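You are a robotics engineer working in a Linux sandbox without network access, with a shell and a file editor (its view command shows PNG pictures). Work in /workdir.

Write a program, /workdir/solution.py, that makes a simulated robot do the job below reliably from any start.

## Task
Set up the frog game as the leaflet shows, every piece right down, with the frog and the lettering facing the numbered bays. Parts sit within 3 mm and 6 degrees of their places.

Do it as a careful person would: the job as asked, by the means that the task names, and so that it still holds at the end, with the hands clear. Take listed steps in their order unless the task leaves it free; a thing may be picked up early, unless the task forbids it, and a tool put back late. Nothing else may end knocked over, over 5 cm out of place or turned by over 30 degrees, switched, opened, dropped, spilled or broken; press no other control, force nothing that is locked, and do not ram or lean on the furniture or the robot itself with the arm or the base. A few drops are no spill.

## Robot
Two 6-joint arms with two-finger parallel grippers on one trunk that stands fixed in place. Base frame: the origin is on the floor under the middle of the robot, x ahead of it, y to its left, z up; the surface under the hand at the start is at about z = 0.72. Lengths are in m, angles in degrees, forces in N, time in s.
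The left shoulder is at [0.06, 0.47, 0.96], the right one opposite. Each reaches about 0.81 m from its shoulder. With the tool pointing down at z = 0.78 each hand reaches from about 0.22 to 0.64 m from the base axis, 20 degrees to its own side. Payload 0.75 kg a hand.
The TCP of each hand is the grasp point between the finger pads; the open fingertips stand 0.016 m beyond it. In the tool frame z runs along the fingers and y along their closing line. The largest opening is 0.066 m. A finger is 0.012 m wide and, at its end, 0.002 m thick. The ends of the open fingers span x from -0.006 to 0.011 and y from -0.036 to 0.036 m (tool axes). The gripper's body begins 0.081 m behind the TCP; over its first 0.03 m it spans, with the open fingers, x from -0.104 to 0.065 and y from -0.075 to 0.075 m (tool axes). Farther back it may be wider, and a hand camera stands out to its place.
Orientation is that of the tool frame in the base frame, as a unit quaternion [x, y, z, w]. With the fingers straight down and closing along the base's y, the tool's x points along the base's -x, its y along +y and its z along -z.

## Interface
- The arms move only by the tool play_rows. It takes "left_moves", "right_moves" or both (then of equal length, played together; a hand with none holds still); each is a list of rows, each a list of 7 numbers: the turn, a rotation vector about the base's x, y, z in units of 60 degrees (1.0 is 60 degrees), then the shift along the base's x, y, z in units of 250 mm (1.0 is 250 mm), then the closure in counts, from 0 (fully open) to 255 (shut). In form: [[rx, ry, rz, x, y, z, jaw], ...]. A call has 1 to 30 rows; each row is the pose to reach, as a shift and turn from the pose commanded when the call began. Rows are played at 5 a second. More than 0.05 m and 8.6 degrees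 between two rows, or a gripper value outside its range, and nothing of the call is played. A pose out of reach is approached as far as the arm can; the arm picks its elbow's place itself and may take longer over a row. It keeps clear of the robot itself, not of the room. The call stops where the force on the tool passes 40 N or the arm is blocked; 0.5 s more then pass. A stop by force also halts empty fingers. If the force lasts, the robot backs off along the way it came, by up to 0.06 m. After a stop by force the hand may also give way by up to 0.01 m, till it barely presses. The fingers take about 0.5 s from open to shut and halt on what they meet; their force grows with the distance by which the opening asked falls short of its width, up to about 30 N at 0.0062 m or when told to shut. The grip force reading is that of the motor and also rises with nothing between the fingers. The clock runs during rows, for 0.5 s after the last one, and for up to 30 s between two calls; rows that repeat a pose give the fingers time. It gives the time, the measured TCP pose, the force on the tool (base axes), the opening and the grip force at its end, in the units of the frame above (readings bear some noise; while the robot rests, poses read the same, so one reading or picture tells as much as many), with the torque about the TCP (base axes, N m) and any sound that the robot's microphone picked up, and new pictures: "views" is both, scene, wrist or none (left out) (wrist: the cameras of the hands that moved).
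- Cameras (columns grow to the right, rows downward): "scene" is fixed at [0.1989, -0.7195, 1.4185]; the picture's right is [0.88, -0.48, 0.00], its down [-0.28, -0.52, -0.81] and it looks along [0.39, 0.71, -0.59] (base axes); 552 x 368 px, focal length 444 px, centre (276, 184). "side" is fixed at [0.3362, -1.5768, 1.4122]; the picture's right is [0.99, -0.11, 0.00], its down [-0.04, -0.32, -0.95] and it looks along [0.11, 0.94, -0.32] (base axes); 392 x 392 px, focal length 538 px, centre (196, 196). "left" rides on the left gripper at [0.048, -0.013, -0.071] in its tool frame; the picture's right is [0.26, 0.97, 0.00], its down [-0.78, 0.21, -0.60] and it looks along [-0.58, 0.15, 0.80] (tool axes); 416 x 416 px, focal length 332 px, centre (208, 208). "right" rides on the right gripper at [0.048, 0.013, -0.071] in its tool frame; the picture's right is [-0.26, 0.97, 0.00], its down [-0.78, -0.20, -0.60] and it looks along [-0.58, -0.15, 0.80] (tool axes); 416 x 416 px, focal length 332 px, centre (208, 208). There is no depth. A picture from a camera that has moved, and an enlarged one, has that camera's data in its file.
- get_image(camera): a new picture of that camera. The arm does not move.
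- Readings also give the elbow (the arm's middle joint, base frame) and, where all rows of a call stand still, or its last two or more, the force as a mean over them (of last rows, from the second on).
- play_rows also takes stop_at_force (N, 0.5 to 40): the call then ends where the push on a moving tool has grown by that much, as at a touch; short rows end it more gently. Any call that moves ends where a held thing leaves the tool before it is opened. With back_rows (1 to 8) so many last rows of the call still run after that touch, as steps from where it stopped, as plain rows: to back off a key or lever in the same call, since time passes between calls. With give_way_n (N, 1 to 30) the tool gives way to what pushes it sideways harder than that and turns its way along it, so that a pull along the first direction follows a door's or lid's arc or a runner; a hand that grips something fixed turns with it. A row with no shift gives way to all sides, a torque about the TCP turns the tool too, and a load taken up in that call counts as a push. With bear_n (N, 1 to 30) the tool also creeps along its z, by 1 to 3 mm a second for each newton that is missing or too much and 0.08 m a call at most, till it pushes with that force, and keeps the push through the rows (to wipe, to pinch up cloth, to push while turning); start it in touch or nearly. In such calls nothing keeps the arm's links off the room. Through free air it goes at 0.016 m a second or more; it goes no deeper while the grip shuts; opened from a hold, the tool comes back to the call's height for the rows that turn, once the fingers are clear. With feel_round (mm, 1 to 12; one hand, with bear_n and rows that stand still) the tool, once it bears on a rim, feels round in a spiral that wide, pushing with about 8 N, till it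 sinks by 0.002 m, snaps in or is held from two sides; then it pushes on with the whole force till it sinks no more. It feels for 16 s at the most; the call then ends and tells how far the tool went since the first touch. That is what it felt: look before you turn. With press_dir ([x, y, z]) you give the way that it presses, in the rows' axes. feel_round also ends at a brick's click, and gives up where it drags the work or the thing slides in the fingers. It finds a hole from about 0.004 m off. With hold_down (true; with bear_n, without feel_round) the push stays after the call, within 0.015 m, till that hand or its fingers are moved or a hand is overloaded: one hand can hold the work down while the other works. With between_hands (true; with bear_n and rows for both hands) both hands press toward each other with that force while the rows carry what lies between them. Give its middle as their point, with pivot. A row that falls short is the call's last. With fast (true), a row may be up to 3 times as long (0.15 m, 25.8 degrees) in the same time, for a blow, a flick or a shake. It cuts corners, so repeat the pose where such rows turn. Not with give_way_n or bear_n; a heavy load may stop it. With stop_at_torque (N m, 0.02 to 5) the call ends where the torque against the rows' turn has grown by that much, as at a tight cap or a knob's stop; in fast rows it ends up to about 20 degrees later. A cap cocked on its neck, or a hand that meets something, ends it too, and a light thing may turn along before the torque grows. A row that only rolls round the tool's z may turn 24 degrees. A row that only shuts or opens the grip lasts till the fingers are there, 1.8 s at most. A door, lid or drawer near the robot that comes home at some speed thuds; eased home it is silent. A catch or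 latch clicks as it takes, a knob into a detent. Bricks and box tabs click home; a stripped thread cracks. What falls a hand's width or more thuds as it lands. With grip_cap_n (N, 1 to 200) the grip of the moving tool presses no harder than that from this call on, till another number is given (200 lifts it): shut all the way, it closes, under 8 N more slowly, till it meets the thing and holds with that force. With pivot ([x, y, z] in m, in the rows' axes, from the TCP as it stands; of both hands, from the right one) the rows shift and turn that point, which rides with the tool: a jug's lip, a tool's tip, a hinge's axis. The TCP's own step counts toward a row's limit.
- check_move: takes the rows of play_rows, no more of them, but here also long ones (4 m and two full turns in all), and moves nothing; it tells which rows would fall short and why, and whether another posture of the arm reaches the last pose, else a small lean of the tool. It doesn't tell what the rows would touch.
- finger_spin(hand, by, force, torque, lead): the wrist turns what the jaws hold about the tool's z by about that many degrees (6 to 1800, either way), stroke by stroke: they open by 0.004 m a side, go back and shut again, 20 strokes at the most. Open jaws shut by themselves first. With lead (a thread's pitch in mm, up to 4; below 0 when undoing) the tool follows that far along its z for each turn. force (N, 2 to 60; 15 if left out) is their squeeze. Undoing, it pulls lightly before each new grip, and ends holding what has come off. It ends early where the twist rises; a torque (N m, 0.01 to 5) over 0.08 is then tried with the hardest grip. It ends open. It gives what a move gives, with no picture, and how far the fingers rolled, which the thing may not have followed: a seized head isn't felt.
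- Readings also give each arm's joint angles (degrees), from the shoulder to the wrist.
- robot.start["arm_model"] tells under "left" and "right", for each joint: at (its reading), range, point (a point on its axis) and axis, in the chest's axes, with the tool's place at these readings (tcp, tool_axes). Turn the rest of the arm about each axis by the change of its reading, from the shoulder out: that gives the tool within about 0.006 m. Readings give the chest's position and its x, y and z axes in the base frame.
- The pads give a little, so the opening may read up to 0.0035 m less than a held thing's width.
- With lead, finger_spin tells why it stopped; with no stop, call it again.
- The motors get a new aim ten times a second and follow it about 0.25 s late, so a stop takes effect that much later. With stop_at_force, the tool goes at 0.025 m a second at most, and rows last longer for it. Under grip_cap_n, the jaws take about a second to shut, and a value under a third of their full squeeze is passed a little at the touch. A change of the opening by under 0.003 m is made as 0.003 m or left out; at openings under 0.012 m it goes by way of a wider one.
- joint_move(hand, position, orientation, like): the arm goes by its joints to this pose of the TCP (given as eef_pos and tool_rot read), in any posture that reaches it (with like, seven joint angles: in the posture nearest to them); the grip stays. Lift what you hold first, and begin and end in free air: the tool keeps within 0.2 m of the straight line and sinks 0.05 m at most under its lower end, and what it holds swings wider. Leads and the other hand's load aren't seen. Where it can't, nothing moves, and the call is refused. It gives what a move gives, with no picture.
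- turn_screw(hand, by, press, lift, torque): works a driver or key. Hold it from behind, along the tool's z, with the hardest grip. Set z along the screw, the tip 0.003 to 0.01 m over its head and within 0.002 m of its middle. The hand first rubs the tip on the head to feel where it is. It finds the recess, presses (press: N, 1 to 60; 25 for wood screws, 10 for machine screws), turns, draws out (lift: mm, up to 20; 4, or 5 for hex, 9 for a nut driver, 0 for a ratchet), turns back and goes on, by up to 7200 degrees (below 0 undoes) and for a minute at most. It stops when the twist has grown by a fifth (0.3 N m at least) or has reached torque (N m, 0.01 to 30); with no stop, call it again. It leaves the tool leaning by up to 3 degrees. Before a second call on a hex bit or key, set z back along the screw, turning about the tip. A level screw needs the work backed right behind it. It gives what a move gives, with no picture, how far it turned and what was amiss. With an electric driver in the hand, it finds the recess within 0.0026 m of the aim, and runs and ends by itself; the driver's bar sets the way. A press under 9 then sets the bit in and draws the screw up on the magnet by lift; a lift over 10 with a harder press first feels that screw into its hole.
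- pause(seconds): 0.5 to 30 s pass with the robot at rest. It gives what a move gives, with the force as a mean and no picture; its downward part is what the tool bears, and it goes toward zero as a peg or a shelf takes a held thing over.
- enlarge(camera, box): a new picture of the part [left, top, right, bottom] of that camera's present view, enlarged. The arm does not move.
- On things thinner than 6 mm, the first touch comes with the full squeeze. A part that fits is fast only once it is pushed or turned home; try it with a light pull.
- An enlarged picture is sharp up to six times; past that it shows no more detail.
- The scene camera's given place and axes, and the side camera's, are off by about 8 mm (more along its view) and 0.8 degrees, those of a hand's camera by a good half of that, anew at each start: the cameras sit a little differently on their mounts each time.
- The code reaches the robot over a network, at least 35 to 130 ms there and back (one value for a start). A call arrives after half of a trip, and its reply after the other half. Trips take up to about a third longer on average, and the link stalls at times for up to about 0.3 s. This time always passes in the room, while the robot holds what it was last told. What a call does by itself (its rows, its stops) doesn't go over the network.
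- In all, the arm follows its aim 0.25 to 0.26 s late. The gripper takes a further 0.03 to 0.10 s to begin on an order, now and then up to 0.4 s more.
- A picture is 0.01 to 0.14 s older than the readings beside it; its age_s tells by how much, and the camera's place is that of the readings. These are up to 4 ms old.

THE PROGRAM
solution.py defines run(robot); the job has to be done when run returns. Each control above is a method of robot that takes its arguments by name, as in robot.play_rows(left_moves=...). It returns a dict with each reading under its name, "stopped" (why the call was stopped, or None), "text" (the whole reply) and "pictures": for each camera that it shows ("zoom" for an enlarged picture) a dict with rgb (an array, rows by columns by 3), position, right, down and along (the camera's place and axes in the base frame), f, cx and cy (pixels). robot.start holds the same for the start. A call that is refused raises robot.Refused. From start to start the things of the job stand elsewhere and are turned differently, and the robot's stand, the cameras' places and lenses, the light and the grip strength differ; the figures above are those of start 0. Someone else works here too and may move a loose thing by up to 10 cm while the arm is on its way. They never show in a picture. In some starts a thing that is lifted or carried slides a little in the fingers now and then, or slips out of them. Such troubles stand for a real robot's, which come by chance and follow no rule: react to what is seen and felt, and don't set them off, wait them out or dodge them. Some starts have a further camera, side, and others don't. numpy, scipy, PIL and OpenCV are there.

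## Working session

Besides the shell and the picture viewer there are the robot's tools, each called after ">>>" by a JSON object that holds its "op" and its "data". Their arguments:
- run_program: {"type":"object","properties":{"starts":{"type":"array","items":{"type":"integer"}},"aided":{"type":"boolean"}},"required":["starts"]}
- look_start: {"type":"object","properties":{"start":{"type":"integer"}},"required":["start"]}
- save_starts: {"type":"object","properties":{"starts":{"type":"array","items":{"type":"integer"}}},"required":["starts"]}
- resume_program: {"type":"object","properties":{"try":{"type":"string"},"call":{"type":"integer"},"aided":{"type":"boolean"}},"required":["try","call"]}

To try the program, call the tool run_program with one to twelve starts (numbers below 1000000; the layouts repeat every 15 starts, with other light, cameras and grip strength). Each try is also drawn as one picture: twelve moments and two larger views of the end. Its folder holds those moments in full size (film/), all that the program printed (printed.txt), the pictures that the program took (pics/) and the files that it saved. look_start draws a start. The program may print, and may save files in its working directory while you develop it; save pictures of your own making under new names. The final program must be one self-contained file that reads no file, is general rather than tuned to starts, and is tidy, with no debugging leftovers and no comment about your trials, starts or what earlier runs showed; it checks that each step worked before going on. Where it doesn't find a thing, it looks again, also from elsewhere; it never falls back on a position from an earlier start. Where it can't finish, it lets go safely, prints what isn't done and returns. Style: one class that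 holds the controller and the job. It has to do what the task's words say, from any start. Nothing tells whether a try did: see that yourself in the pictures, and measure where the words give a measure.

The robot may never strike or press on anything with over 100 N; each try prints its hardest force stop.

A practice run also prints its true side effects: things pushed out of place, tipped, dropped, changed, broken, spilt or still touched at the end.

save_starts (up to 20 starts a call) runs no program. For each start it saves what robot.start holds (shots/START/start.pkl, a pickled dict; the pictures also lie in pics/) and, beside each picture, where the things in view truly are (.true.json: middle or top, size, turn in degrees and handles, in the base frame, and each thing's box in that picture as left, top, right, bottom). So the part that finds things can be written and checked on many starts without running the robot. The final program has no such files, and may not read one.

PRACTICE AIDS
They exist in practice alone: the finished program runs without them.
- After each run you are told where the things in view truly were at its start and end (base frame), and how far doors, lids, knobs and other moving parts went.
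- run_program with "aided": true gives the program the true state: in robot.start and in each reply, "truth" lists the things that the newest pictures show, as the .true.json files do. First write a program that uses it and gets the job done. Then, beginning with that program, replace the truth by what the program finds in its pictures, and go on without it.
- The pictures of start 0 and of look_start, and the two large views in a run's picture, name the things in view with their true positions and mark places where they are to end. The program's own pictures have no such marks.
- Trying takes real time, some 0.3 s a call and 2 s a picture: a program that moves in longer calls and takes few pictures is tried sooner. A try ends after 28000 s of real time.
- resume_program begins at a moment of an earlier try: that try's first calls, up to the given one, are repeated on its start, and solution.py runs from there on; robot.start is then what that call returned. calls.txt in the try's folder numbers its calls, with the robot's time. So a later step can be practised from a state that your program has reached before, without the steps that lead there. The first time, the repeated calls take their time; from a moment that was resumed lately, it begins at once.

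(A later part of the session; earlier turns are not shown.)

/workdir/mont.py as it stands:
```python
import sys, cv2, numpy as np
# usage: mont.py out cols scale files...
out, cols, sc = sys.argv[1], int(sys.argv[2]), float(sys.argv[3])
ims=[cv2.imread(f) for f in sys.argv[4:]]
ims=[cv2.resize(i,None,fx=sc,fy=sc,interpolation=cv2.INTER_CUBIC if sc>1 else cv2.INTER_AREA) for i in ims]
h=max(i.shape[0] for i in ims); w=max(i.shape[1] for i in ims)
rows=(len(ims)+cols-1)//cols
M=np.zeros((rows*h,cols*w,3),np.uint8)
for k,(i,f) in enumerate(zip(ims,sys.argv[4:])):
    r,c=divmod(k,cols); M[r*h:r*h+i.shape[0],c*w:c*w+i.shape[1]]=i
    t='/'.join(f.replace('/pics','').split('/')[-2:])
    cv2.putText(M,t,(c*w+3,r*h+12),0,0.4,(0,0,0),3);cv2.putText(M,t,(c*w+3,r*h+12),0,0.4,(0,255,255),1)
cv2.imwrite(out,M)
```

View /workdir/tmp/a.png

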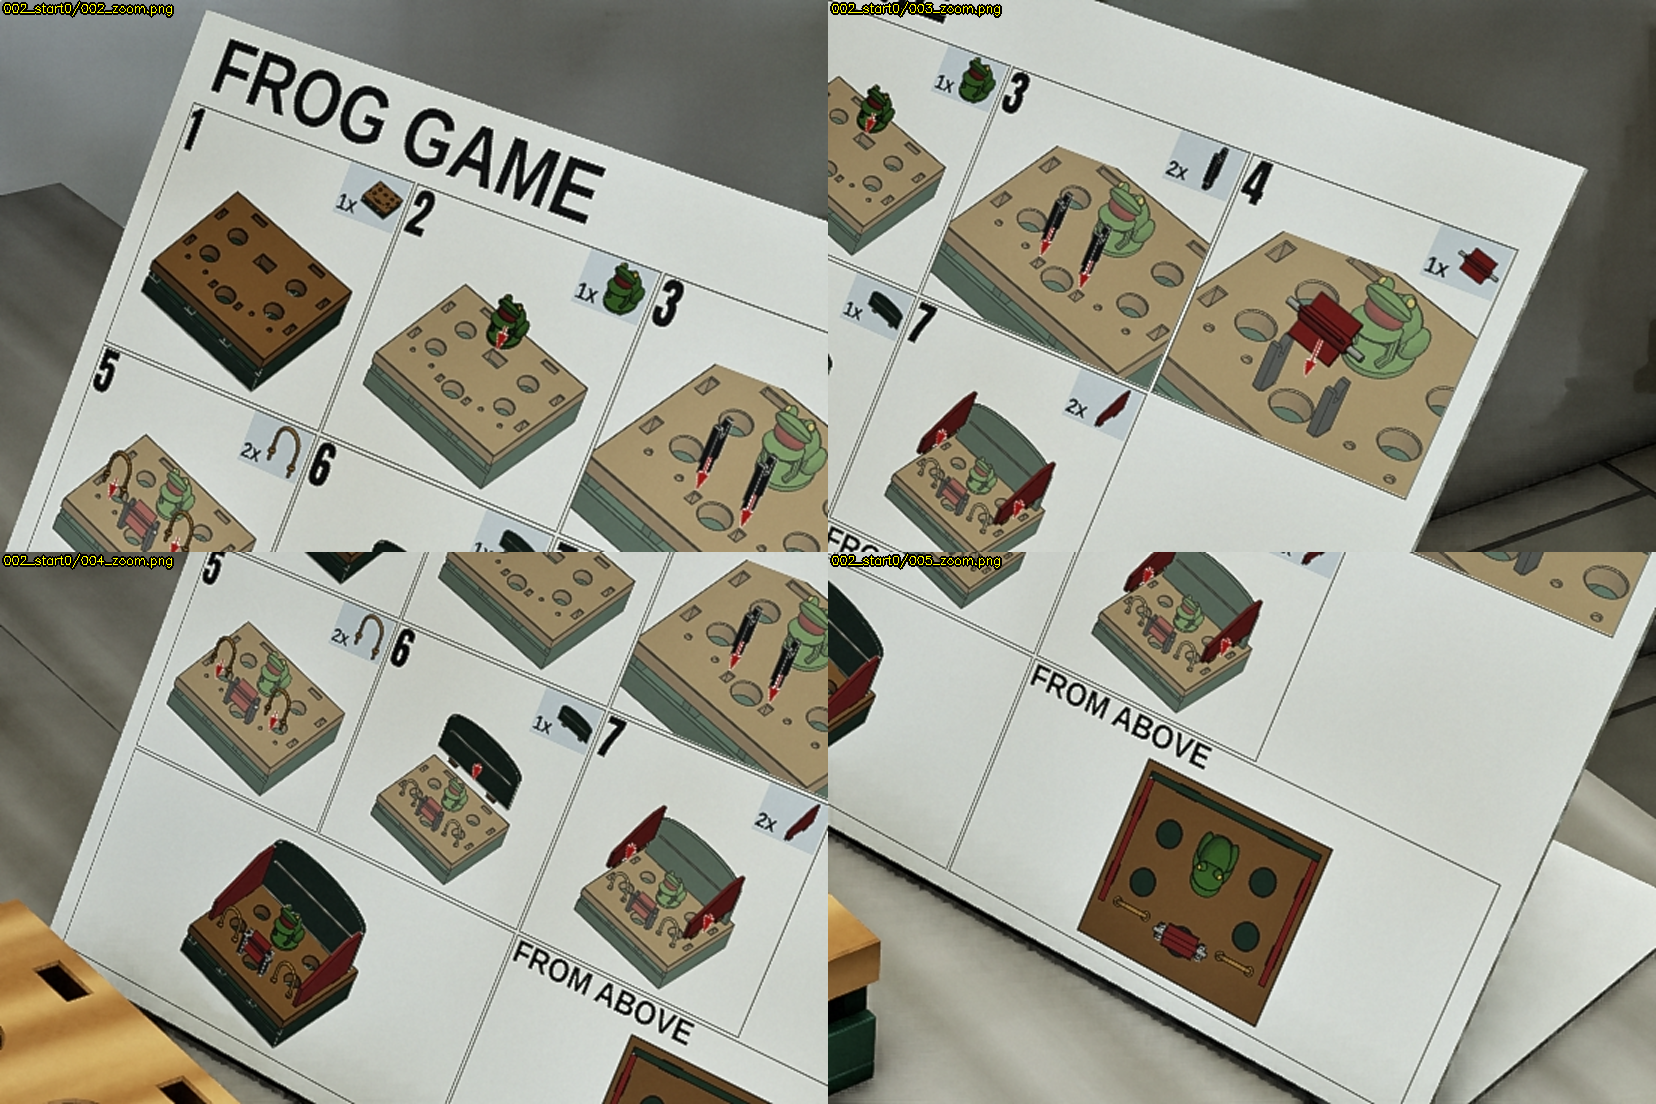

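View /workdir/tmp/b.png

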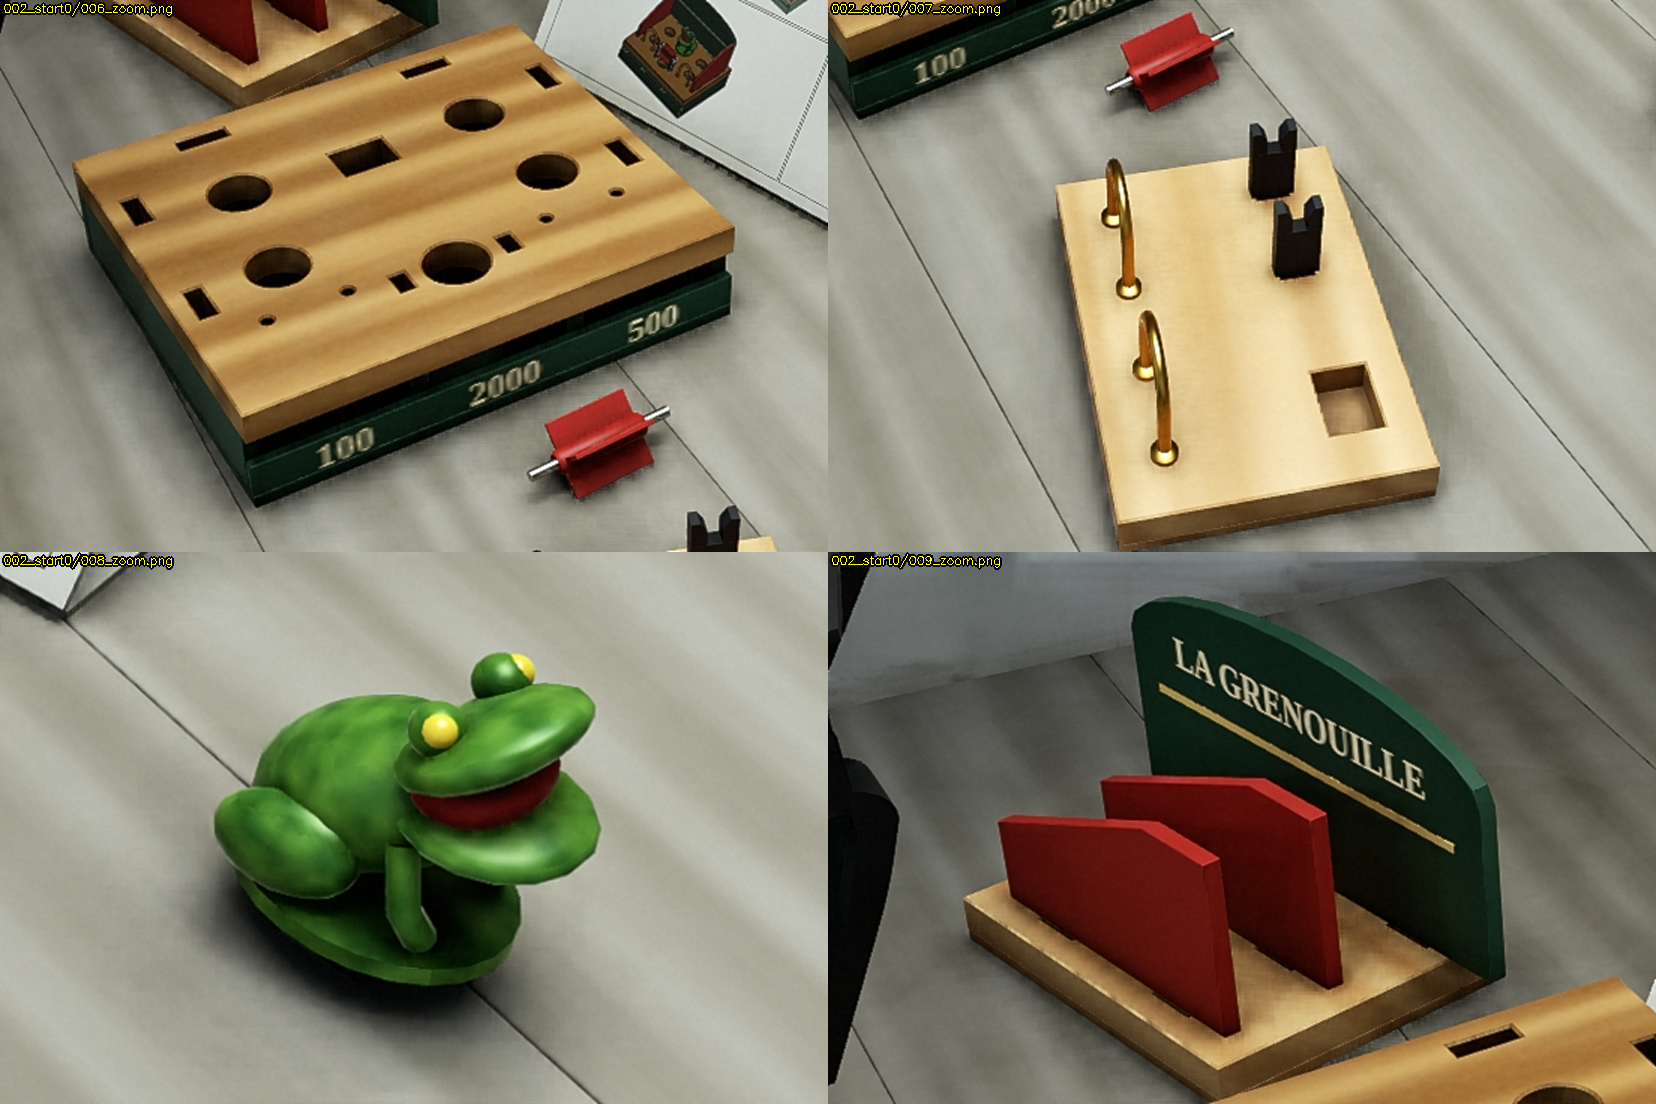

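```bash
cd /workdir; python3 mont.py tmp/a.png 3 1 $(for i in 0 1 2 3 4 5 6 7 8; do echo shots/$i/pics/000_scene.png; done); python3 mont.py tmp/b.png 3 1 $(for i in 9 10 11 12 13 14; do echo shots/$i/pics/000_scene.png; done); python3 - <<'E'
import json,pickle
for s in range(15):
    d=pickle.load(open(f'shots/{s}/start.pkl','rb'))
    T={}
    for c in ['scene','left','right','side']:
        for t in json.load(open(f'shots/{s}/pics/000_{c}.true.json'))['things']:
            T[(t['name'],tuple(t['centre']))]=t
    p=d['pictures']['scene']
    print(s,list(d['pictures']),p['position'],p['along'],p['f'],d['pictures']['left']['f'],d['pictures']['right']['f'],d['chest position'],d['left_eef_pos'],d['right_eef_pos'])
    for k,t in sorted(T.items()): print('    ',t['name'][:10],t['centre'],t['size'] if s<3 or t['name'] in('frog game case',) else '',t['yaw'],t['tilt'] or '',t['foot_top_z'][0],end=';')
    print()
E
```

```text
0 ['scene', 'right', 'left', 'side'] [ 0.1989 -0.7195  1.4185] [ 0.3893  0.7071 -0.5903] 444.2 331.9 331.9 [-0.0001, -0.0, 0.9601] [0.3286, 0.1298, 1.059] [0.2616, -0.121, 1.0795]
     back board [0.582, 0.419, 0.795] [0.259, 0.009, 0.135] -75.0  0.728;     brass hoop [0.416, -0.288, 0.763] [0.056, 0.012, 0.071] -108.0  0.728;     brass hoop [0.443, -0.202, 0.763] [0.056, 0.012, 0.071] -108.0  0.728;     fittings b [0.472, -0.259, 0.731] [0.19, 0.14, 0.023] -108.0  0.72;     frog game  [0.503, 0.09, 0.751] [0.28, 0.24, 0.062] 3.0  0.72;     iron frog [0.779, -0.269, 0.765] [0.056, 0.08, 0.09] 12.0  0.72;     mill post [0.512, -0.25, 0.758] [0.008, 0.022, 0.06] -108.0  0.728;     mill post [0.527, -0.203, 0.758] [0.008, 0.022, 0.06] -108.0  0.728;     mill wheel [0.53, -0.09, 0.735] [0.082, 0.03, 0.03] -174.0  0.72;     side board [0.476, 0.389, 0.778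] [0.168, 0.009, 0.1] -75.0  0.728;     side board [0.529, 0.404, 0.778] [0.168, 0.009, 0.1] -75.0  0.728;
1 ['scene', 'right', 'left', 'side'] [ 0.2708 -0.6013  1.5573] [ 0.2574  0.6018 -0.756 ] 371.5 331.9 331.9 [0.0001, -0.0001, 0.96] [0.3493, 0.0372, 0.9573] [0.4269, -0.291, 1.001]
     back board [0.716, 0.306, 0.795] [0.259, 0.009, 0.135] -79.0  0.728;     brass hoop [0.498, -0.373, 0.763] [0.056, 0.012, 0.071] -100.0  0.728;     brass hoop [0.514, -0.284, 0.763] [0.056, 0.012, 0.071] -100.0  0.728;     fittings b [0.551, -0.337, 0.731] [0.19, 0.14, 0.023] -100.0  0.72;     frog game  [0.47, -0.042, 0.751] [0.28, 0.24, 0.062] 80.0  0.72;     iron frog [0.405, -0.281, 0.765] [0.056, 0.08, 0.09] -14.0  0.72;     mill post [0.589, -0.323, 0.758] [0.008, 0.022, 0.06] -100.0  0.728;     mill post [0.597, -0.274, 0.758] [0.008, 0.022, 0.06] -100.0  0.728;     mill wheel [0.702, -0.284, 0.735] [0.082, 0.03, 0.03] 16.0  0.72;     side board [0.608, 0.284, 0.778] [0.168, 0.009, 0.1] -79.0  0.728;     side board [0.662, 0.295, 0.778] [0.168, 0.009, 0.1] -79.0  0.728;
2 ['scene', 'right', 'left', 'side'] [ 0.063  -1.0416  1.5539] [ 0.3532  0.7651 -0.5383] 505.5 331.9 331.9 [-0.0, 0.0003, 0.9601] [0.2795, 0.0724, 1.0546] [0.4277, -0.3284, 1.0311]
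     back board [0.594, 0.265, 0.795] [0.259, 0.009, 0.135] -106.0  0.728;     brass hoop [0.384, -0.322, 0.763] [0.056, 0.012, 0.071] -92.0  0.728;     brass hoop [0.386, -0.232, 0.763] [0.056, 0.012, 0.071] -92.0  0.728;     fittings b [0.43, -0.278, 0.731] [0.19, 0.14, 0.023] -92.0  0.72;     frog game  [0.536, -0.022, 0.751] [0.28, 0.24, 0.062] -91.0  0.72;     iron frog [0.566, -0.394, 0.765] [0.056, 0.08, 0.09] -89.0  0.72;     mill post [0.466, -0.26, 0.758] [0.008, 0.022, 0.06] -92.0  0.728;     mill post [0.467, -0.21, 0.758] [0.008, 0.022, 0.06] -92.0  0.728;     mill wheel [0.735, -0.305, 0.735] [0.082, 0.03, 0.03] 77.0  0.72;     side board [0.489, 0.296, 0.778] [0.168, 0.009, 0.1] -106.0  0.728;     side board [0.542, 0.28, 0.778] [0.168, 0.009, 0.1] -106.0  0.728;
3 ['scene', 'right', 'left', 'side'] [-0.0196  0.6481  1.9592] [ 0.3121 -0.4688 -0.8263] 505.5 331.9 331.9 [0.0001, -0.0001, 0.96] [0.3854, 0.159, 0.9812] [0.3137, -0.1611, 1.0777]
     back board [0.504, 0.311, 0.795]  -93.0  0.728;     board rack [0.449, 0.314, 0.731]  -93.0  0.72;     brass hoop [0.419, -0.267, 0.763]  -121.0  0.728;     brass hoop [0.465, -0.19, 0.763]  -121.0  0.728;     fittings b [0.481, -0.252, 0.731]  -121.0  0.72;     frog game  [0.553, 0.032, 0.751] [0.28, 0.24, 0.062] 6.0  0.72;     iron frog [0.746, -0.279, 0.765]  -151.0  0.72;     mill post [0.521, -0.253, 0.758]  -121.0  0.728;     mill post [0.547, -0.21, 0.758]  -121.0  0.728;     mill wheel [0.673, -0.159, 0.735]  -85.0  0.72;     side board [0.394, 0.318, 0.778]  -93.0  0.728;     side board [0.449, 0.314, 0.778]  -93.0  0.728;
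4 ['scene', 'right', 'left', 'side'] [-0.0032  0.4611  1.651 ] [ 0.4462 -0.3847 -0.808 ] 473.3 331.9 331.9 [0.0001, -0.0001, 0.9601] [0.4152, 0.2054, 0.9824] [0.3258, -0.1337, 1.028]
     back board [0.576, 0.388, 0.795]  -97.0  0.728;     board rack [0.522, 0.395, 0.731]  -97.0  0.72;     brass hoop [0.437, -0.225, 0.763]  -98.0  0.728;     brass hoop [0.449, -0.135, 0.763]  -98.0  0.728;     fittings b [0.487, -0.186, 0.731]  -98.0  0.72;     frog game  [0.385, 0.062, 0.751] [0.28, 0.24, 0.062] 177.0  0.72;     iron frog [0.57, -0.329, 0.765]  -75.0  0.72;     leaflet [0.796, 0.188, 0.853]  -81.0  0.72;     mill post [0.525, -0.171, 0.758]  -98.0  0.728;     mill post [0.531, -0.121, 0.758]  -98.0  0.728;     mill wheel [0.647, -0.213, 0.735]  112.0  0.72;     side board [0.467, 0.402, 0.778]  -97.0  0.728;     side board [0.522, 0.395, 0.778]  -97.0  0.728;
5 ['scene', 'right', 'left', 'side'] [-0.0582 -0.9901  2.2062] [ 0.3206  0.5451 -0.7746] 505.5 331.9 331.9 [0.0003, 0.0001, 0.96] [0.3483, 0.0501, 0.9581] [0.3502, -0.2279, 1.0862]
     back board [0.678, 0.289, 0.795]  -73.0  0.728;     board rack [0.625, 0.273, 0.731]  -73.0  0.72;     brass hoop [0.377, -0.367, 0.763]  -127.0  0.728;     brass hoop [0.432, -0.296, 0.763]  -127.0  0.728;     fittings b [0.44, -0.359, 0.731]  -127.0  0.72;     frog game  [0.373, -0.011, 0.751] [0.28, 0.24, 0.062] 14.0  0.72;     iron frog [0.65, -0.399, 0.765]  -64.0  0.72;     mill post [0.48, -0.364, 0.758]  -127.0  0.728;     mill post [0.51, -0.325, 0.758]  -127.0  0.728;     mill wheel [0.677, -0.196, 0.735]  -158.0  0.72;     side board [0.572, 0.258, 0.778]  -73.0  0.728;     side board [0.625, 0.273, 0.778]  -73.0  0.728;
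6 ['scene', 'right', 'left', 'side'] [ 0.1511 -0.6312  1.9006] [ 0.3191  0.4976 -0.8066] 503.5 331.9 331.9 [0.0001, -0.0001, 0.96] [0.3868, 0.1549, 0.959] [0.3951, -0.2321, 0.9922]
     back board [0.724, 0.354, 0.795]  -98.0  0.728;     board rack [0.67, 0.361, 0.731]  -98.0  0.72;     brass hoop [0.585, -0.232, 0.763]  -85.0  0.728;     brass hoop [0.593, -0.321, 0.763]  -85.0  0.728;     fittings b [0.634, -0.273, 0.731]  -85.0  0.72;     frog game  [0.474, 0.082, 0.751] [0.28, 0.24, 0.062] -169.0  0.72;     iron frog [0.456, -0.292, 0.765]  -48.0  0.72;     mill post [0.663, -0.2, 0.758]  -85.0  0.728;     mill post [0.667, -0.25, 0.758]  -85.0  0.728;     mill wheel [0.405, -0.141, 0.735]  -91.0  0.72;     side board [0.615, 0.369, 0.778]  -98.0  0.728;     side board [0.67, 0.361, 0.778]  -98.0  0.728;
7 ['scene', 'right', 'left', 'side'] [0.9555 0.6222 1.4436] [-0.5342 -0.5382 -0.6519] 410.2 331.9 331.9 [0.0002, 0.0, 0.9601] [0.339, 0.0955, 1.0097] [0.3807, -0.1691, 0.9797]
     back board [0.53, 0.361, 0.795]  -93.0  0.728;     board rack [0.476, 0.364, 0.731]  -93.0  0.72;     brass hoop [0.438, -0.291, 0.763]  -98.0  0.728;     brass hoop [0.45, -0.202, 0.763]  -98.0  0.728;     fittings b [0.489, -0.252, 0.731]  -98.0  0.72;     frog game  [0.547, 0.036, 0.751] [0.28, 0.24, 0.062] -95.0  0.72;     iron frog [0.284, 0.004, 0.765]  97.0  0.72;     mill post [0.526, -0.237, 0.758]  -98.0  0.728;     mill post [0.533, -0.188, 0.758]  -98.0  0.728;     mill wheel [0.672, -0.223, 0.735]  69.0  0.72;     side board [0.421, 0.367, 0.778]  -93.0  0.728;     side board [0.476, 0.364, 0.778]  -93.0  0.728;
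8 ['scene', 'right', 'left', 'side'] [0.2556 0.7669 1.5513] [ 0.2341 -0.6376 -0.7339] 398.5 331.9 331.9 [-0.0001, -0.0001, 0.9599] [0.3102, 0.1704, 1.078] [0.3954, -0.4697, 1.035]
     back board [0.549, 0.424, 0.795]  -93.0  0.728;     brass hoop [0.537, -0.105, 0.763]  -88.0  0.728;     brass hoop [0.541, -0.195, 0.763]  -88.0  0.728;     frog game  [0.336, 0.105, 0.751] [0.28, 0.24, 0.062] -107.0  0.72;     iron frog [0.307, -0.197, 0.765]  175.0  0.72;     mill post [0.616, -0.077, 0.758]  -88.0  0.728;     mill post [0.618, -0.127, 0.758]  -88.0  0.728;     mill wheel [0.536, 0.057, 0.735]  -104.0  0.72;     side board [0.439, 0.43, 0.778]  -93.0  0.728;     side board [0.494, 0.427, 0.778]  -93.0  0.728;
9 ['scene', 'right', 'left', 'side'] [-0.1441 -1.0259  2.0198] [ 0.3983  0.6267 -0.6698] 505.5 331.9 331.9 [-0.0, -0.0001, 0.96] [0.3215, 0.1451, 1.0255] [0.3348, -0.1096, 1.0457]
     back board [0.647, 0.426, 0.795]  -75.0  0.728;     brass hoop [0.439, -0.207, 0.763]  -97.0  0.728;     brass hoop [0.45, -0.118, 0.763]  -97.0  0.728;     fittings b [0.489, -0.168, 0.731]  -97.0  0.72;     frog game  [0.556, 0.105, 0.751] [0.28, 0.24, 0.062] 97.0  0.72;     iron frog [0.582, -0.34, 0.765]  -101.0  0.72;     mill post [0.526, -0.153, 0.758]  -97.0  0.728;     mill post [0.532, -0.103, 0.758]  -97.0  0.728;     mill wheel [0.707, -0.224, 0.735]  -169.0  0.72;     side board [0.541, 0.398, 0.778]  -75.0  0.728;     side board [0.594, 0.412, 0.778]  -75.0  0.728;
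10 ['scene', 'right', 'left', 'side'] [ 0.0138 -0.677   1.8443] [ 0.369   0.5601 -0.7417] 505.5 331.9 331.9 [-0.0, -0.0001, 0.9599] [0.3117, 0.1674, 1.0646] [0.33, -0.1236, 0.9988]
     back board [0.645, 0.413, 0.795]  -101.0  0.728;     brass hoop [0.373, -0.245, 0.763]  -99.0  0.728;     brass hoop [0.388, -0.156, 0.763]  -99.0  0.728;     fittings b [0.425, -0.208, 0.731]  -99.0  0.72;     frog game  [0.467, 0.123, 0.751] [0.28, 0.24, 0.062] -172.0  0.72;     iron frog [0.581, -0.093, 0.765]  31.0  0.72;     mill post [0.463, -0.194, 0.758]  -99.0  0.728;     mill post [0.471, -0.144, 0.758]  -99.0  0.728;     mill wheel [0.597, -0.261, 0.735]  81.0  0.72;     side board [0.537, 0.434, 0.778]  -101.0  0.728;     side board [0.591, 0.423, 0.778]  -101.0  0.728;
11 ['scene', 'right', 'left', 'side'] [0.8175 0.529  1.6978] [-0.3578 -0.4822 -0.7997] 405.6 331.9 331.9 [-0.0, 0.0002, 0.9601] [0.2781, 0.0777, 1.0798] [0.3624, -0.2075, 1.0248]
     back board [0.509, 0.355, 0.795]  -108.0  0.728;     brass hoop [0.4, -0.303, 0.763]  -90.0  0.728;     brass hoop [0.4, -0.213, 0.763]  -90.0  0.728;     fittings b [0.445, -0.258, 0.731]  -90.0  0.72;     frog game  [0.478, 0.019, 0.751] [0.28, 0.24, 0.062] -91.0  0.72;     iron frog [0.766, -0.259, 0.765]  -116.0  0.72;     mill post [0.48, -0.238, 0.758]  -90.0  0.728;     mill post [0.48, -0.188, 0.758]  -90.0  0.728;     mill wheel [0.584, -0.241, 0.735]  -82.0  0.72;     side board [0.404, 0.389, 0.778]  -108.0  0.728;     side board [0.456, 0.372, 0.778]  -108.0  0.728;
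12 ['scene', 'right', 'left', 'side'] [-0.2138  0.5684  1.9866] [ 0.5062 -0.362  -0.7827] 505.5 331.9 331.9 [-0.0, 0.0, 0.96] [0.3297, 0.1259, 1.0262] [0.2991, -0.7407, 0.9784]
     back board [0.574, 0.37, 0.795]  -109.0  0.728;     board rack [0.522, 0.387, 0.731]  -109.0  0.72;     brass hoop [0.579, -0.245, 0.763]  -82.0  0.728;     brass hoop [0.591, -0.334, 0.763]  -82.0  0.728;     frog game  [0.38, 0.058, 0.751] [0.28, 0.24, 0.062] -99.0  0.72;     iron frog [0.319, -0.173, 0.765]  168.0  0.72;     mill post [0.655, -0.209, 0.758]  -82.0  0.728;     mill post [0.662, -0.259, 0.758]  -82.0  0.728;     mill wheel [0.458, -0.198, 0.735]  -78.0  0.72;     side board [0.469, 0.405, 0.778]  -109.0  0.728;     side board [0.522, 0.387, 0.778]  -109.0  0.728;
13 ['scene', 'right', 'left', 'side'] [ 0.2577 -0.5837  1.6355] [ 0.1863  0.5189 -0.8343] 374.4 331.9 331.9 [0.0002, -0.0001, 0.9601] [0.2873, 0.0238, 1.0523] [0.3209, -0.3345, 1.0097]
     back board [0.446, 0.246, 0.795]  -102.0  0.728;     board rack [0.392, 0.257, 0.731]  -102.0  0.72;     brass hoop [0.447, -0.416, 0.763]  -91.0  0.728;     brass hoop [0.449, -0.326, 0.763]  -91.0  0.728;     fittings b [0.493, -0.372, 0.731]  -91.0  0.72;     frog game  [0.495, -0.062, 0.751] [0.28, 0.24, 0.062] 21.0  0.72;     iron frog [0.526, -0.427, 0.773]  -91.0  0.728;     mill post [0.528, -0.352, 0.758]  -91.0  0.728;     mill post [0.529, -0.302, 0.758]  -91.0  0.728;     mill wheel [0.71, -0.333, 0.735]  150.0  0.72;     side board [0.338, 0.268, 0.778]  -102.0  0.728;     side board [0.392, 0.257, 0.778]  -102.0  0.728;
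14 ['scene', 'right', 'left', 'side'] [ 0.0766 -1.0691  2.1523] [ 0.2059  0.6344 -0.7451] 505.5 331.9 331.9 [0.0, -0.0, 0.96] [0.2657, 0.1132, 1.0839] [0.3123, -0.1655, 1.0565]
     back board [0.483, 0.376, 0.795]  -118.0  0.728;     brass hoop [0.37, -0.257, 0.763]  -95.0  0.728;     brass hoop [0.378, -0.167, 0.763]  -95.0  0.728;     fittings b [0.419, -0.216, 0.731]  -95.0  0.72;     frog game  [0.508, 0.064, 0.751] [0.28, 0.24, 0.062] -98.0  0.72;     iron frog [0.563, -0.374, 0.765]  172.0  0.72;     mill post [0.456, -0.199, 0.758]  -95.0  0.728;     mill post [0.46, -0.149, 0.758]  -95.0  0.728;     mill wheel [0.559, -0.203, 0.735]  -158.0  0.72;     side board [0.386, 0.428, 0.778]  -118.0  0.728;     side board [0.434, 0.402, 0.778]  -118.0  0.728;
```

View /workdir/tmp/a.png

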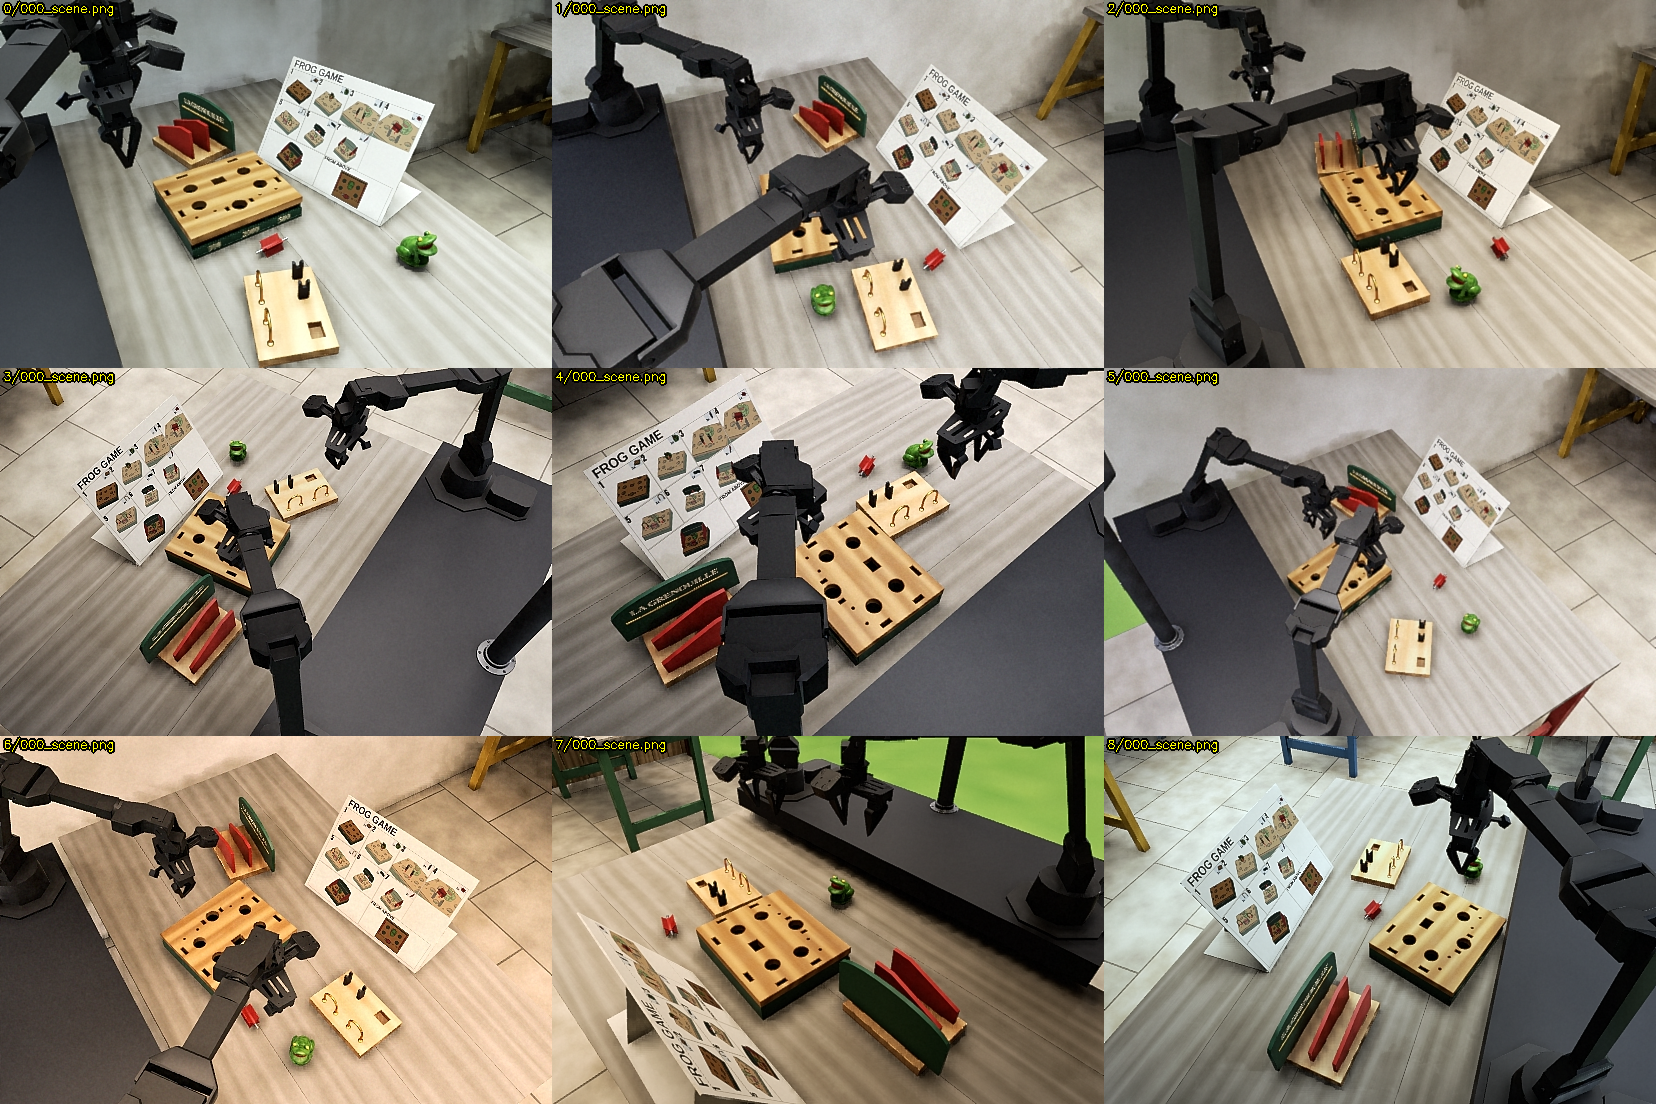

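View /workdir/tmp/b.png

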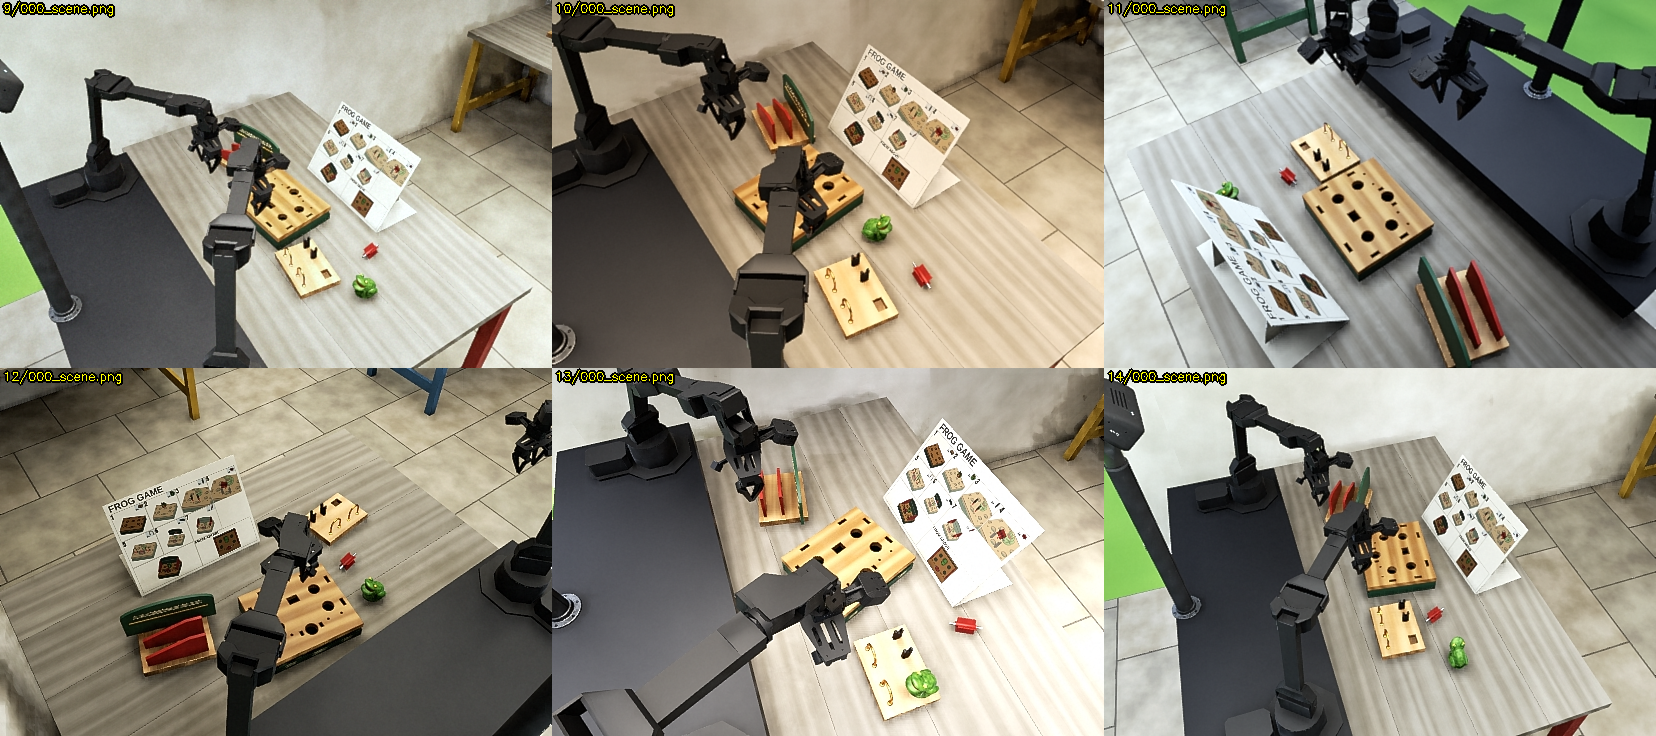

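>>> {"op": "save_starts", "data": {"starts": [15,16,17,18,19,20,21,22,23,24,25,26,27,28,29,30,45,39,54,69]}}

```text
shots/15: start.pkl, pics/000_scene.true.json, pics/000_right.true.json, pics/000_left.true.json, pics/000_side.true.json
shots/16: start.pkl, pics/000_scene.true.json, pics/000_right.true.json, pics/000_left.true.json, pics/000_side.true.json
shots/17: start.pkl, pics/000_scene.true.json, pics/000_right.true.json, pics/000_left.true.json, pics/000_side.true.json
shots/18: start.pkl, pics/000_scene.true.json, pics/000_right.true.json, pics/000_left.true.json, pics/000_side.true.json
shots/19: start.pkl, pics/000_scene.true.json, pics/000_right.true.json, pics/000_left.true.json, pics/000_side.true.json
shots/20: start.pkl, pics/000_scene.true.json, pics/000_right.true.json, pics/000_left.true.json, pics/000_side.true.json
shots/21: start.pkl, pics/000_scene.true.json, pics/000_right.true.json, pics/000_left.true.json, pics/000_side.true.json
shots/22: start.pkl, pics/000_scene.true.json, pics/000_right.true.json, pics/000_left.true.json, pics/000_side.true.json
shots/23: start.pkl, pics/000_scene.true.json, pics/000_right.true.json, pics/000_left.true.json, pics/000_side.true.json
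shots/24: start.pkl, pics/000_scene.true.json, pics/000_right.true.json, pics/000_left.true.json, pics/000_side.true.json
shots/25: start.pkl, pics/000_scene.true.json, pics/000_right.true.json, pics/000_left.true.json, pics/000_side.true.json
shots/26: start.pkl, pics/000_scene.true.json, pics/000_right.true.json, pics/000_left.true.json, pics/000_side.true.json
shots/27: start.pkl, pics/000_scene.true.json, pics/000_right.true.json, pics/000_left.true.json, pics/000_side.true.json
shots/28: start.pkl, pics/000_scene.true.json, pics/000_right.true.json, pics/000_left.true.json, pics/000_side.true.json
shots/29: start.pkl, pics/000_scene.true.json, pics/000_right.true.json, pics/000_left.true.json, pics/000_side.true.json
shots/30: start.pkl, pics/000_scene.true.json, pics/000_right.true.json, pics/000_left.true.json, pics/000_side.true.json
shots/45: start.pkl, pics/000_scene.true.json, pics/000_right.true.json, pics/000_left.true.json, pics/000_side.true.json
shots/39: start.pkl, pics/000_scene.true.json, pics/000_right.true.json, pics/000_left.true.json, pics/000_side.true.json
shots/54: start.pkl, pics/000_scene.true.json, pics/000_right.true.json, pics/000_left.true.json, pics/000_side.true.json
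shots/69: start.pkl, pics/000_scene.true.json, pics/000_right.true.json, pics/000_left.true.json, pics/000_side.true.json
```

```bash
cd /workdir; python3 - <<'E'
import json,pickle,os
for s in [0,15,30,45,9,24,39,54,69,1,16,13,28]:
    d=pickle.load(open(f'shots/{s}/start.pkl','rb'))
    T={}
    for c in d['pictures']:
        for t in json.load(open(f'shots/{s}/pics/000_{c}.true.json'))['things']:
            T[(t['name'],tuple(t['centre']))]=t
    p=d['pictures']['scene']
    print(s,len(d['pictures']),p['position'],p['f'],end=' ')
    for k,t in sorted(T.items()):
        if t['name'] in('frog game case','iron frog','leaflet','board rack'): print(t['name'][:6],t['centre'],t['yaw'],t['size'] if t['name'] in('leaflet','board rack') else '',end=';')
    print()
E
cat > solution.py <<'E'
import pickle, numpy as np
from scipy.spatial.transform import Rotation as Rot
def tool(yaw,pitch):
    return Rot.from_euler('z',yaw,degrees=True)*Rot.from_euler('y',180-pitch,degrees=True)
def run(robot):
    log=[robot.start]
    cmd={h:[np.array(robot.start[h+'_eef_pos']),Rot.from_quat(robot.start[h+'_tool_rot'])] for h in('left','right')}
    def go(h,p,R,jaw=0,views='none',step=0.04,hold=1,**k):
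        p=np.array(p);d=p-cmd[h][0];rv=(R*cmd[h][1].inv()).as_rotvec(degrees=True)
        n=int(max(np.linalg.norm(d)/step,np.linalg.norm(rv)/8))+1
        rows=[list(rv/60*min(i,n)/n)+list(d/.25*min(i,n)/n)+[jaw] for i in range(1,n+1+hold)]
        r=robot.play_rows(**{h+'_moves':rows},views=views,**k)
        cmd[h]=[p,R]
        r['cmd']=(h,p,R.as_quat());log.append(r)
        print(len(log)-1,h,p.round(4),'err',((np.array(r[h+'_eef_pos'])-p)*1000).round(1),(Rot.from_quat(r[h+'_tool_rot'])*R.inv()).as_rotvec(degrees=True).round(1),r[h+'_ft_force'],r[h+'_finger_gap'],r['stopped'],r['time'])
        return r
    r=go('left',[.35,.4,1.0],tool(0,0),views='both');print(r['text'])
    go('right',[.42,-.25,.92],tool(0,10),views='wrist')
    for j in (100,200,255): go('right',[.42,-.25,.92],tool(0,10),jaw=j,views='wrist')
    go('right',[.44,-.25,.85],tool(0,35),views='both')
    p=np.array([.44,-.25,.85])
    for ax in range(3):
        for s in [1]*6+[-1]*10+[1]*4:
            p[ax]+=s*.0015
            go('right',p,tool(0,35))
    go('right',[.47,-.3,.85],tool(72,40),views='both')
    go('right',[.47,-.1,.95],tool(60,35),views='both')
    go('right',[.48,.05,.92],tool(60,45),views='both')
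    go('right',[.48,.03,.85],tool(60,45),views='both')
    go('right',[.45,.0,.85],tool(90,35),views='both')
    go('right',[.42,.0,.88],tool(20,35),views='both')
    go('right',[.35,-.35,1.0],tool(0,20),views='both')
    go('left',[.48,.15,.95],tool(-45,35),views='both')
    go('left',[.48,.12,.87],tool(-45,35),views='both')
    go('left',[.48,.12,.9],tool(-90,25),views='both')
    go('left',[.42,.12,.9],tool(0,10),views='both')
    go('left',[.42,.38,.95],tool(15,30),views='both')
    go('left',[.38,.36,.85],tool(15,60),views='both')
    pickle.dump(log,open('log.pkl','wb'))
E
```

```text
0 4 [ 0.1989 -0.7195  1.4185] 444.2 frog g [0.503, 0.09, 0.751] 3.0 ;iron f [0.779, -0.269, 0.765] 12.0 ;
15 4 [ 0.3135 -1.0248  1.6517] 505.5 board  [0.529, 0.404, 0.731] -75.0 [0.2, 0.15, 0.023];frog g [0.503, 0.09, 0.751] 3.0 ;iron f [0.779, -0.27, 0.765] 12.0 ;
30 4 [ 0.4227 -0.7205  1.4939] 423.7 board  [0.529, 0.404, 0.731] -75.0 [0.2, 0.15, 0.023];frog g [0.503, 0.09, 0.751] 3.0 ;iron f [0.779, -0.27, 0.765] 12.0 ;
45 4 [ 0.2709 -0.8516  1.8555] 505.5 board  [0.529, 0.404, 0.731] -75.0 [0.2, 0.15, 0.023];frog g [0.503, 0.09, 0.751] 3.0 ;iron f [0.779, -0.27, 0.765] 12.0 ;
9 4 [-0.1441 -1.0259  2.0198] 505.5 frog g [0.556, 0.105, 0.751] 97.0 ;iron f [0.582, -0.34, 0.765] -101.0 ;
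24 4 [ 0.2711 -0.5595  1.5625] 384.7 board  [0.594, 0.412, 0.731] -75.0 [0.2, 0.15, 0.023];frog g [0.556, 0.105, 0.751] 97.0 ;iron f [0.582, -0.34, 0.765] -101.0 ;
39 4 [ 0.1876 -0.8262  1.7755] 505.5 frog g [0.556, 0.105, 0.751] 97.0 ;iron f [0.582, -0.34, 0.765] -101.0 ;
54 4 [ 0.298  -0.4901  1.6331] 373.1 frog g [0.556, 0.105, 0.751] 97.0 ;iron f [0.582, -0.34, 0.765] -101.0 ;
69 4 [-0.0317 -1.1334  1.9625] 505.5 frog g [0.556, 0.105, 0.751] 97.0 ;iron f [0.582, -0.34, 0.765] -101.0 ;
1 4 [ 0.2708 -0.6013  1.5573] 371.5 frog g [0.47, -0.042, 0.751] 80.0 ;iron f [0.405, -0.281, 0.765] -14.0 ;
16 4 [ 0.1083 -0.5534  1.5227] 386.2 frog g [0.47, -0.042, 0.751] 80.0 ;iron f [0.405, -0.281, 0.765] -14.0 ;
13 4 [ 0.2577 -0.5837  1.6355] 374.4 board  [0.392, 0.257, 0.731] -102.0 [0.2, 0.15, 0.023];frog g [0.495, -0.062, 0.751] 21.0 ;iron f [0.526, -0.427, 0.773] -91.0 ;
28 4 [ 0.1142 -1.1009  1.5314] 505.5 board  [0.392, 0.257, 0.731] -102.0 [0.2, 0.15, 0.023];frog g [0.495, -0.062, 0.751] 21.0 ;iron f [0.526, -0.427, 0.773] -91.0 ;
```

>>> {"op": "run_program", "data": {"starts": [0], "aided": true}}

```text
start 0: the program ran to its end; ended at 97 s after 79 calls; force stops 0; side effects: none; picture: runs/004_start0/film.png
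truly, at the start (base frame, m): frog game case middle [0.503, 0.09, 0.751], turned 3.0 degrees; back board middle [0.582, 0.419, 0.795], turned -75.0 degrees; side board middle [0.529, 0.404, 0.778], turned -75.0 degrees; side board middle [0.476, 0.389, 0.778], turned -75.0 degrees; brass hoop middle [0.443, -0.202, 0.763], turned -108.0 degrees; mill post middle [0.527, -0.203, 0.758], turned -108.0 degrees; brass hoop middle [0.416, -0.288, 0.763], turned -108.0 degrees; mill post middle [0.512, -0.25, 0.758], turned -108.0 degrees; mill wheel middle [0.53, -0.09, 0.735], turned -174.0 degrees; iron frog middle [0.779, -0.269, 0.765], turned 12.0 degrees; fittings block middle [0.472, -0.259, 0.731], turned -108.0 degrees
truly, at the end (base frame, m): frog game case middle [0.456, 0.113, 0.751], turned 3.0 degrees; back board middle [0.582, 0.419, 0.795], turned -75.0 degrees; side board middle [0.529, 0.404, 0.778], turned -75.0 degrees; side board middle [0.476, 0.389, 0.778], turned -75.0 degrees; brass hoop middle [0.443, -0.202, 0.763], turned -108.0 degrees; mill post middle [0.527, -0.203, 0.758], turned -108.0 degrees; brass hoop middle [0.416, -0.288, 0.763], turned -108.0 degrees; mill post middle [0.512, -0.25, 0.758], turned -108.0 degrees; mill wheel middle [0.53, -0.09, 0.735], turned -174.0 degrees; iron frog middle [0.779, -0.269, 0.765], turned 12.0 degrees; board rack middle [0.529, 0.404, 0.731], turned -75.0 degrees; fittings block middle [0.472, -0.259, 0.731], turned -108.0 degrees
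0.6  0.2] [0.0, -0.6, 0.2] 0.066 None 59.2
56 right [ 0.44  -0.25   0.853] err [-2.9 -3.8  0.5] [-0.1  0.4  0.2] [-2.1, -0.4, 1.3] 0.066 None 60.2
57 right [ 0.44   -0.25    0.8515] err [-2.6 -3.4  2.2] [0.  0.3 0.3] [-1.8, -0.1, 1.7] 0.066 None 61.2
58 right [ 0.44 -0.25  0.85] err [-2.  -2.3  4.1] [ 0.3 -0.   0.3] [-1.6, -1.1, 4.6] 0.066 None 62.2
59 right [ 0.44   -0.25    0.8485] err [-1.8 -2.   4.4] [ 0.3 -0.   0.5] [-0.3, -0.6, 3.7] 0.066 None 63.2
60 right [ 0.44  -0.25   0.847] err [-1.8 -2.2  4.3] [ 0.3 -0.   0.3] [-1.9, 0.2, 3.2] 0.066 None 64.3
61 right [ 0.44   -0.25    0.8455] err [-1.4 -2.   4.4] [ 0.3 -0.   0.3] [-1.2, -1.3, 4.1] 0.066 None 65.3
62 right [ 0.44  -0.25   0.844] err [-1.1 -1.8  5.1] [ 0.4 -0.   0.4] [-1.0, 0.0, 4.1] 0.066 None 66.3
63 right [ 0.44   -0.25    0.8455] err [-1.2 -1.8  3.5] [ 0.3 -0.   0.3] [2.0, 2.1, 1.1] 0.066 None 67.3
64 right [ 0.44  -0.25   0.847] err [-1.6 -1.9  1.7] [0.2 0.1 0.4] [2.5, 1.7, -0.1] 0.066 None 68.3
65 right [ 0.44   -0.25    0.8485] err [-2.2 -2.3 -0.5] [0.1 0.3 0.4] [0.6, 1.3, -1.5] 0.066 None 69.3
66 right [ 0.44 -0.25  0.85] err [-3.1 -2.2 -2.2] [0.2 0.6 0.5] [1.8, 2.0, -3.8] 0.066 None 70.3
67 right [ 0.47 -0.3   0.85] err [-24.3  32.   -5.4] [ -3.    3.8 -47.8] [8.3, 4.4, -4.7] 0.066 None 71.7
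68 right [ 0.47 -0.1   0.95] err [-25.1  29.2  -1.5] [ -3.9  -0.1 -47.9] [-8.0, -11.2, -1.7] 0.066 None 73.8
69 right [0.48 0.05 0.92] err [-22.7  33.9  -4.4] [  0.    7.1 -47.6] [-10.6, -20.3, -0.6] 0.066 None 75.4
70 right [0.48 0.03 0.85] err [-21.3  27.4 -20.2] [ -1.6   7.4 -47.9] [12.4, 22.0, -4.7] 0.066 None 76.6
71 right [0.45 0.   0.85] err [-23.4  28.7 -18. ] [ -4.5  -1.4 -48.4] [9.8, 16.4, -5.7] 0.066 None 78.2
72 right [0.42 0.   0.88] err [-17.9  33.4  23.1] [ -0.8   1.7 -41. ] [-9.5, -25.7, 11.6] 0.066 None 80.6
73 right [ 0.35 -0.35  1.  ] err [-17.7  34.6  -4.5] [-13.1   2.4 -39.1] [8.3, 7.3, -0.8] 0.066 None 83.7
74 left [0.48 0.15 0.95] err [-4.   4.1 -2.9] [-0.2  1.3 -0.2] [-7.7, 5.4, 0.3] 0.066 None 86.1
75 left [0.48 0.12 0.87] err [-0.4  3.7  3. ] [-0.5  0.8 -0.2] [0.4, -1.0, 4.5] 0.066 None 87.5
76 left [0.48 0.12 0.9 ] err [-4.1  1.9 -1.2] [-0.   1.5  0. ] [-11.5, 6.5, -0.1] 0.066 None 89.5
77 left [0.42 0.12 0.9 ] err [-2.8  3.8  0.4] [-0.3 -0.1 -0.1] [-8.3, 9.4, -1.1] 0.066 None 92.8
78 left [0.42 0.38 0.95] err [ 0.8 -0.7 -0.2] [-0.1  0.5 -0.1] [9.1, -4.2, -1.0] 0.066 None 95.0
79 left [0.38 0.36 0.85] err [-1.6  0.1  6.1] [-0.5 -0.3 -0.3] [0.9, -1.2, 4.5] 0.066 None 96.7
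```

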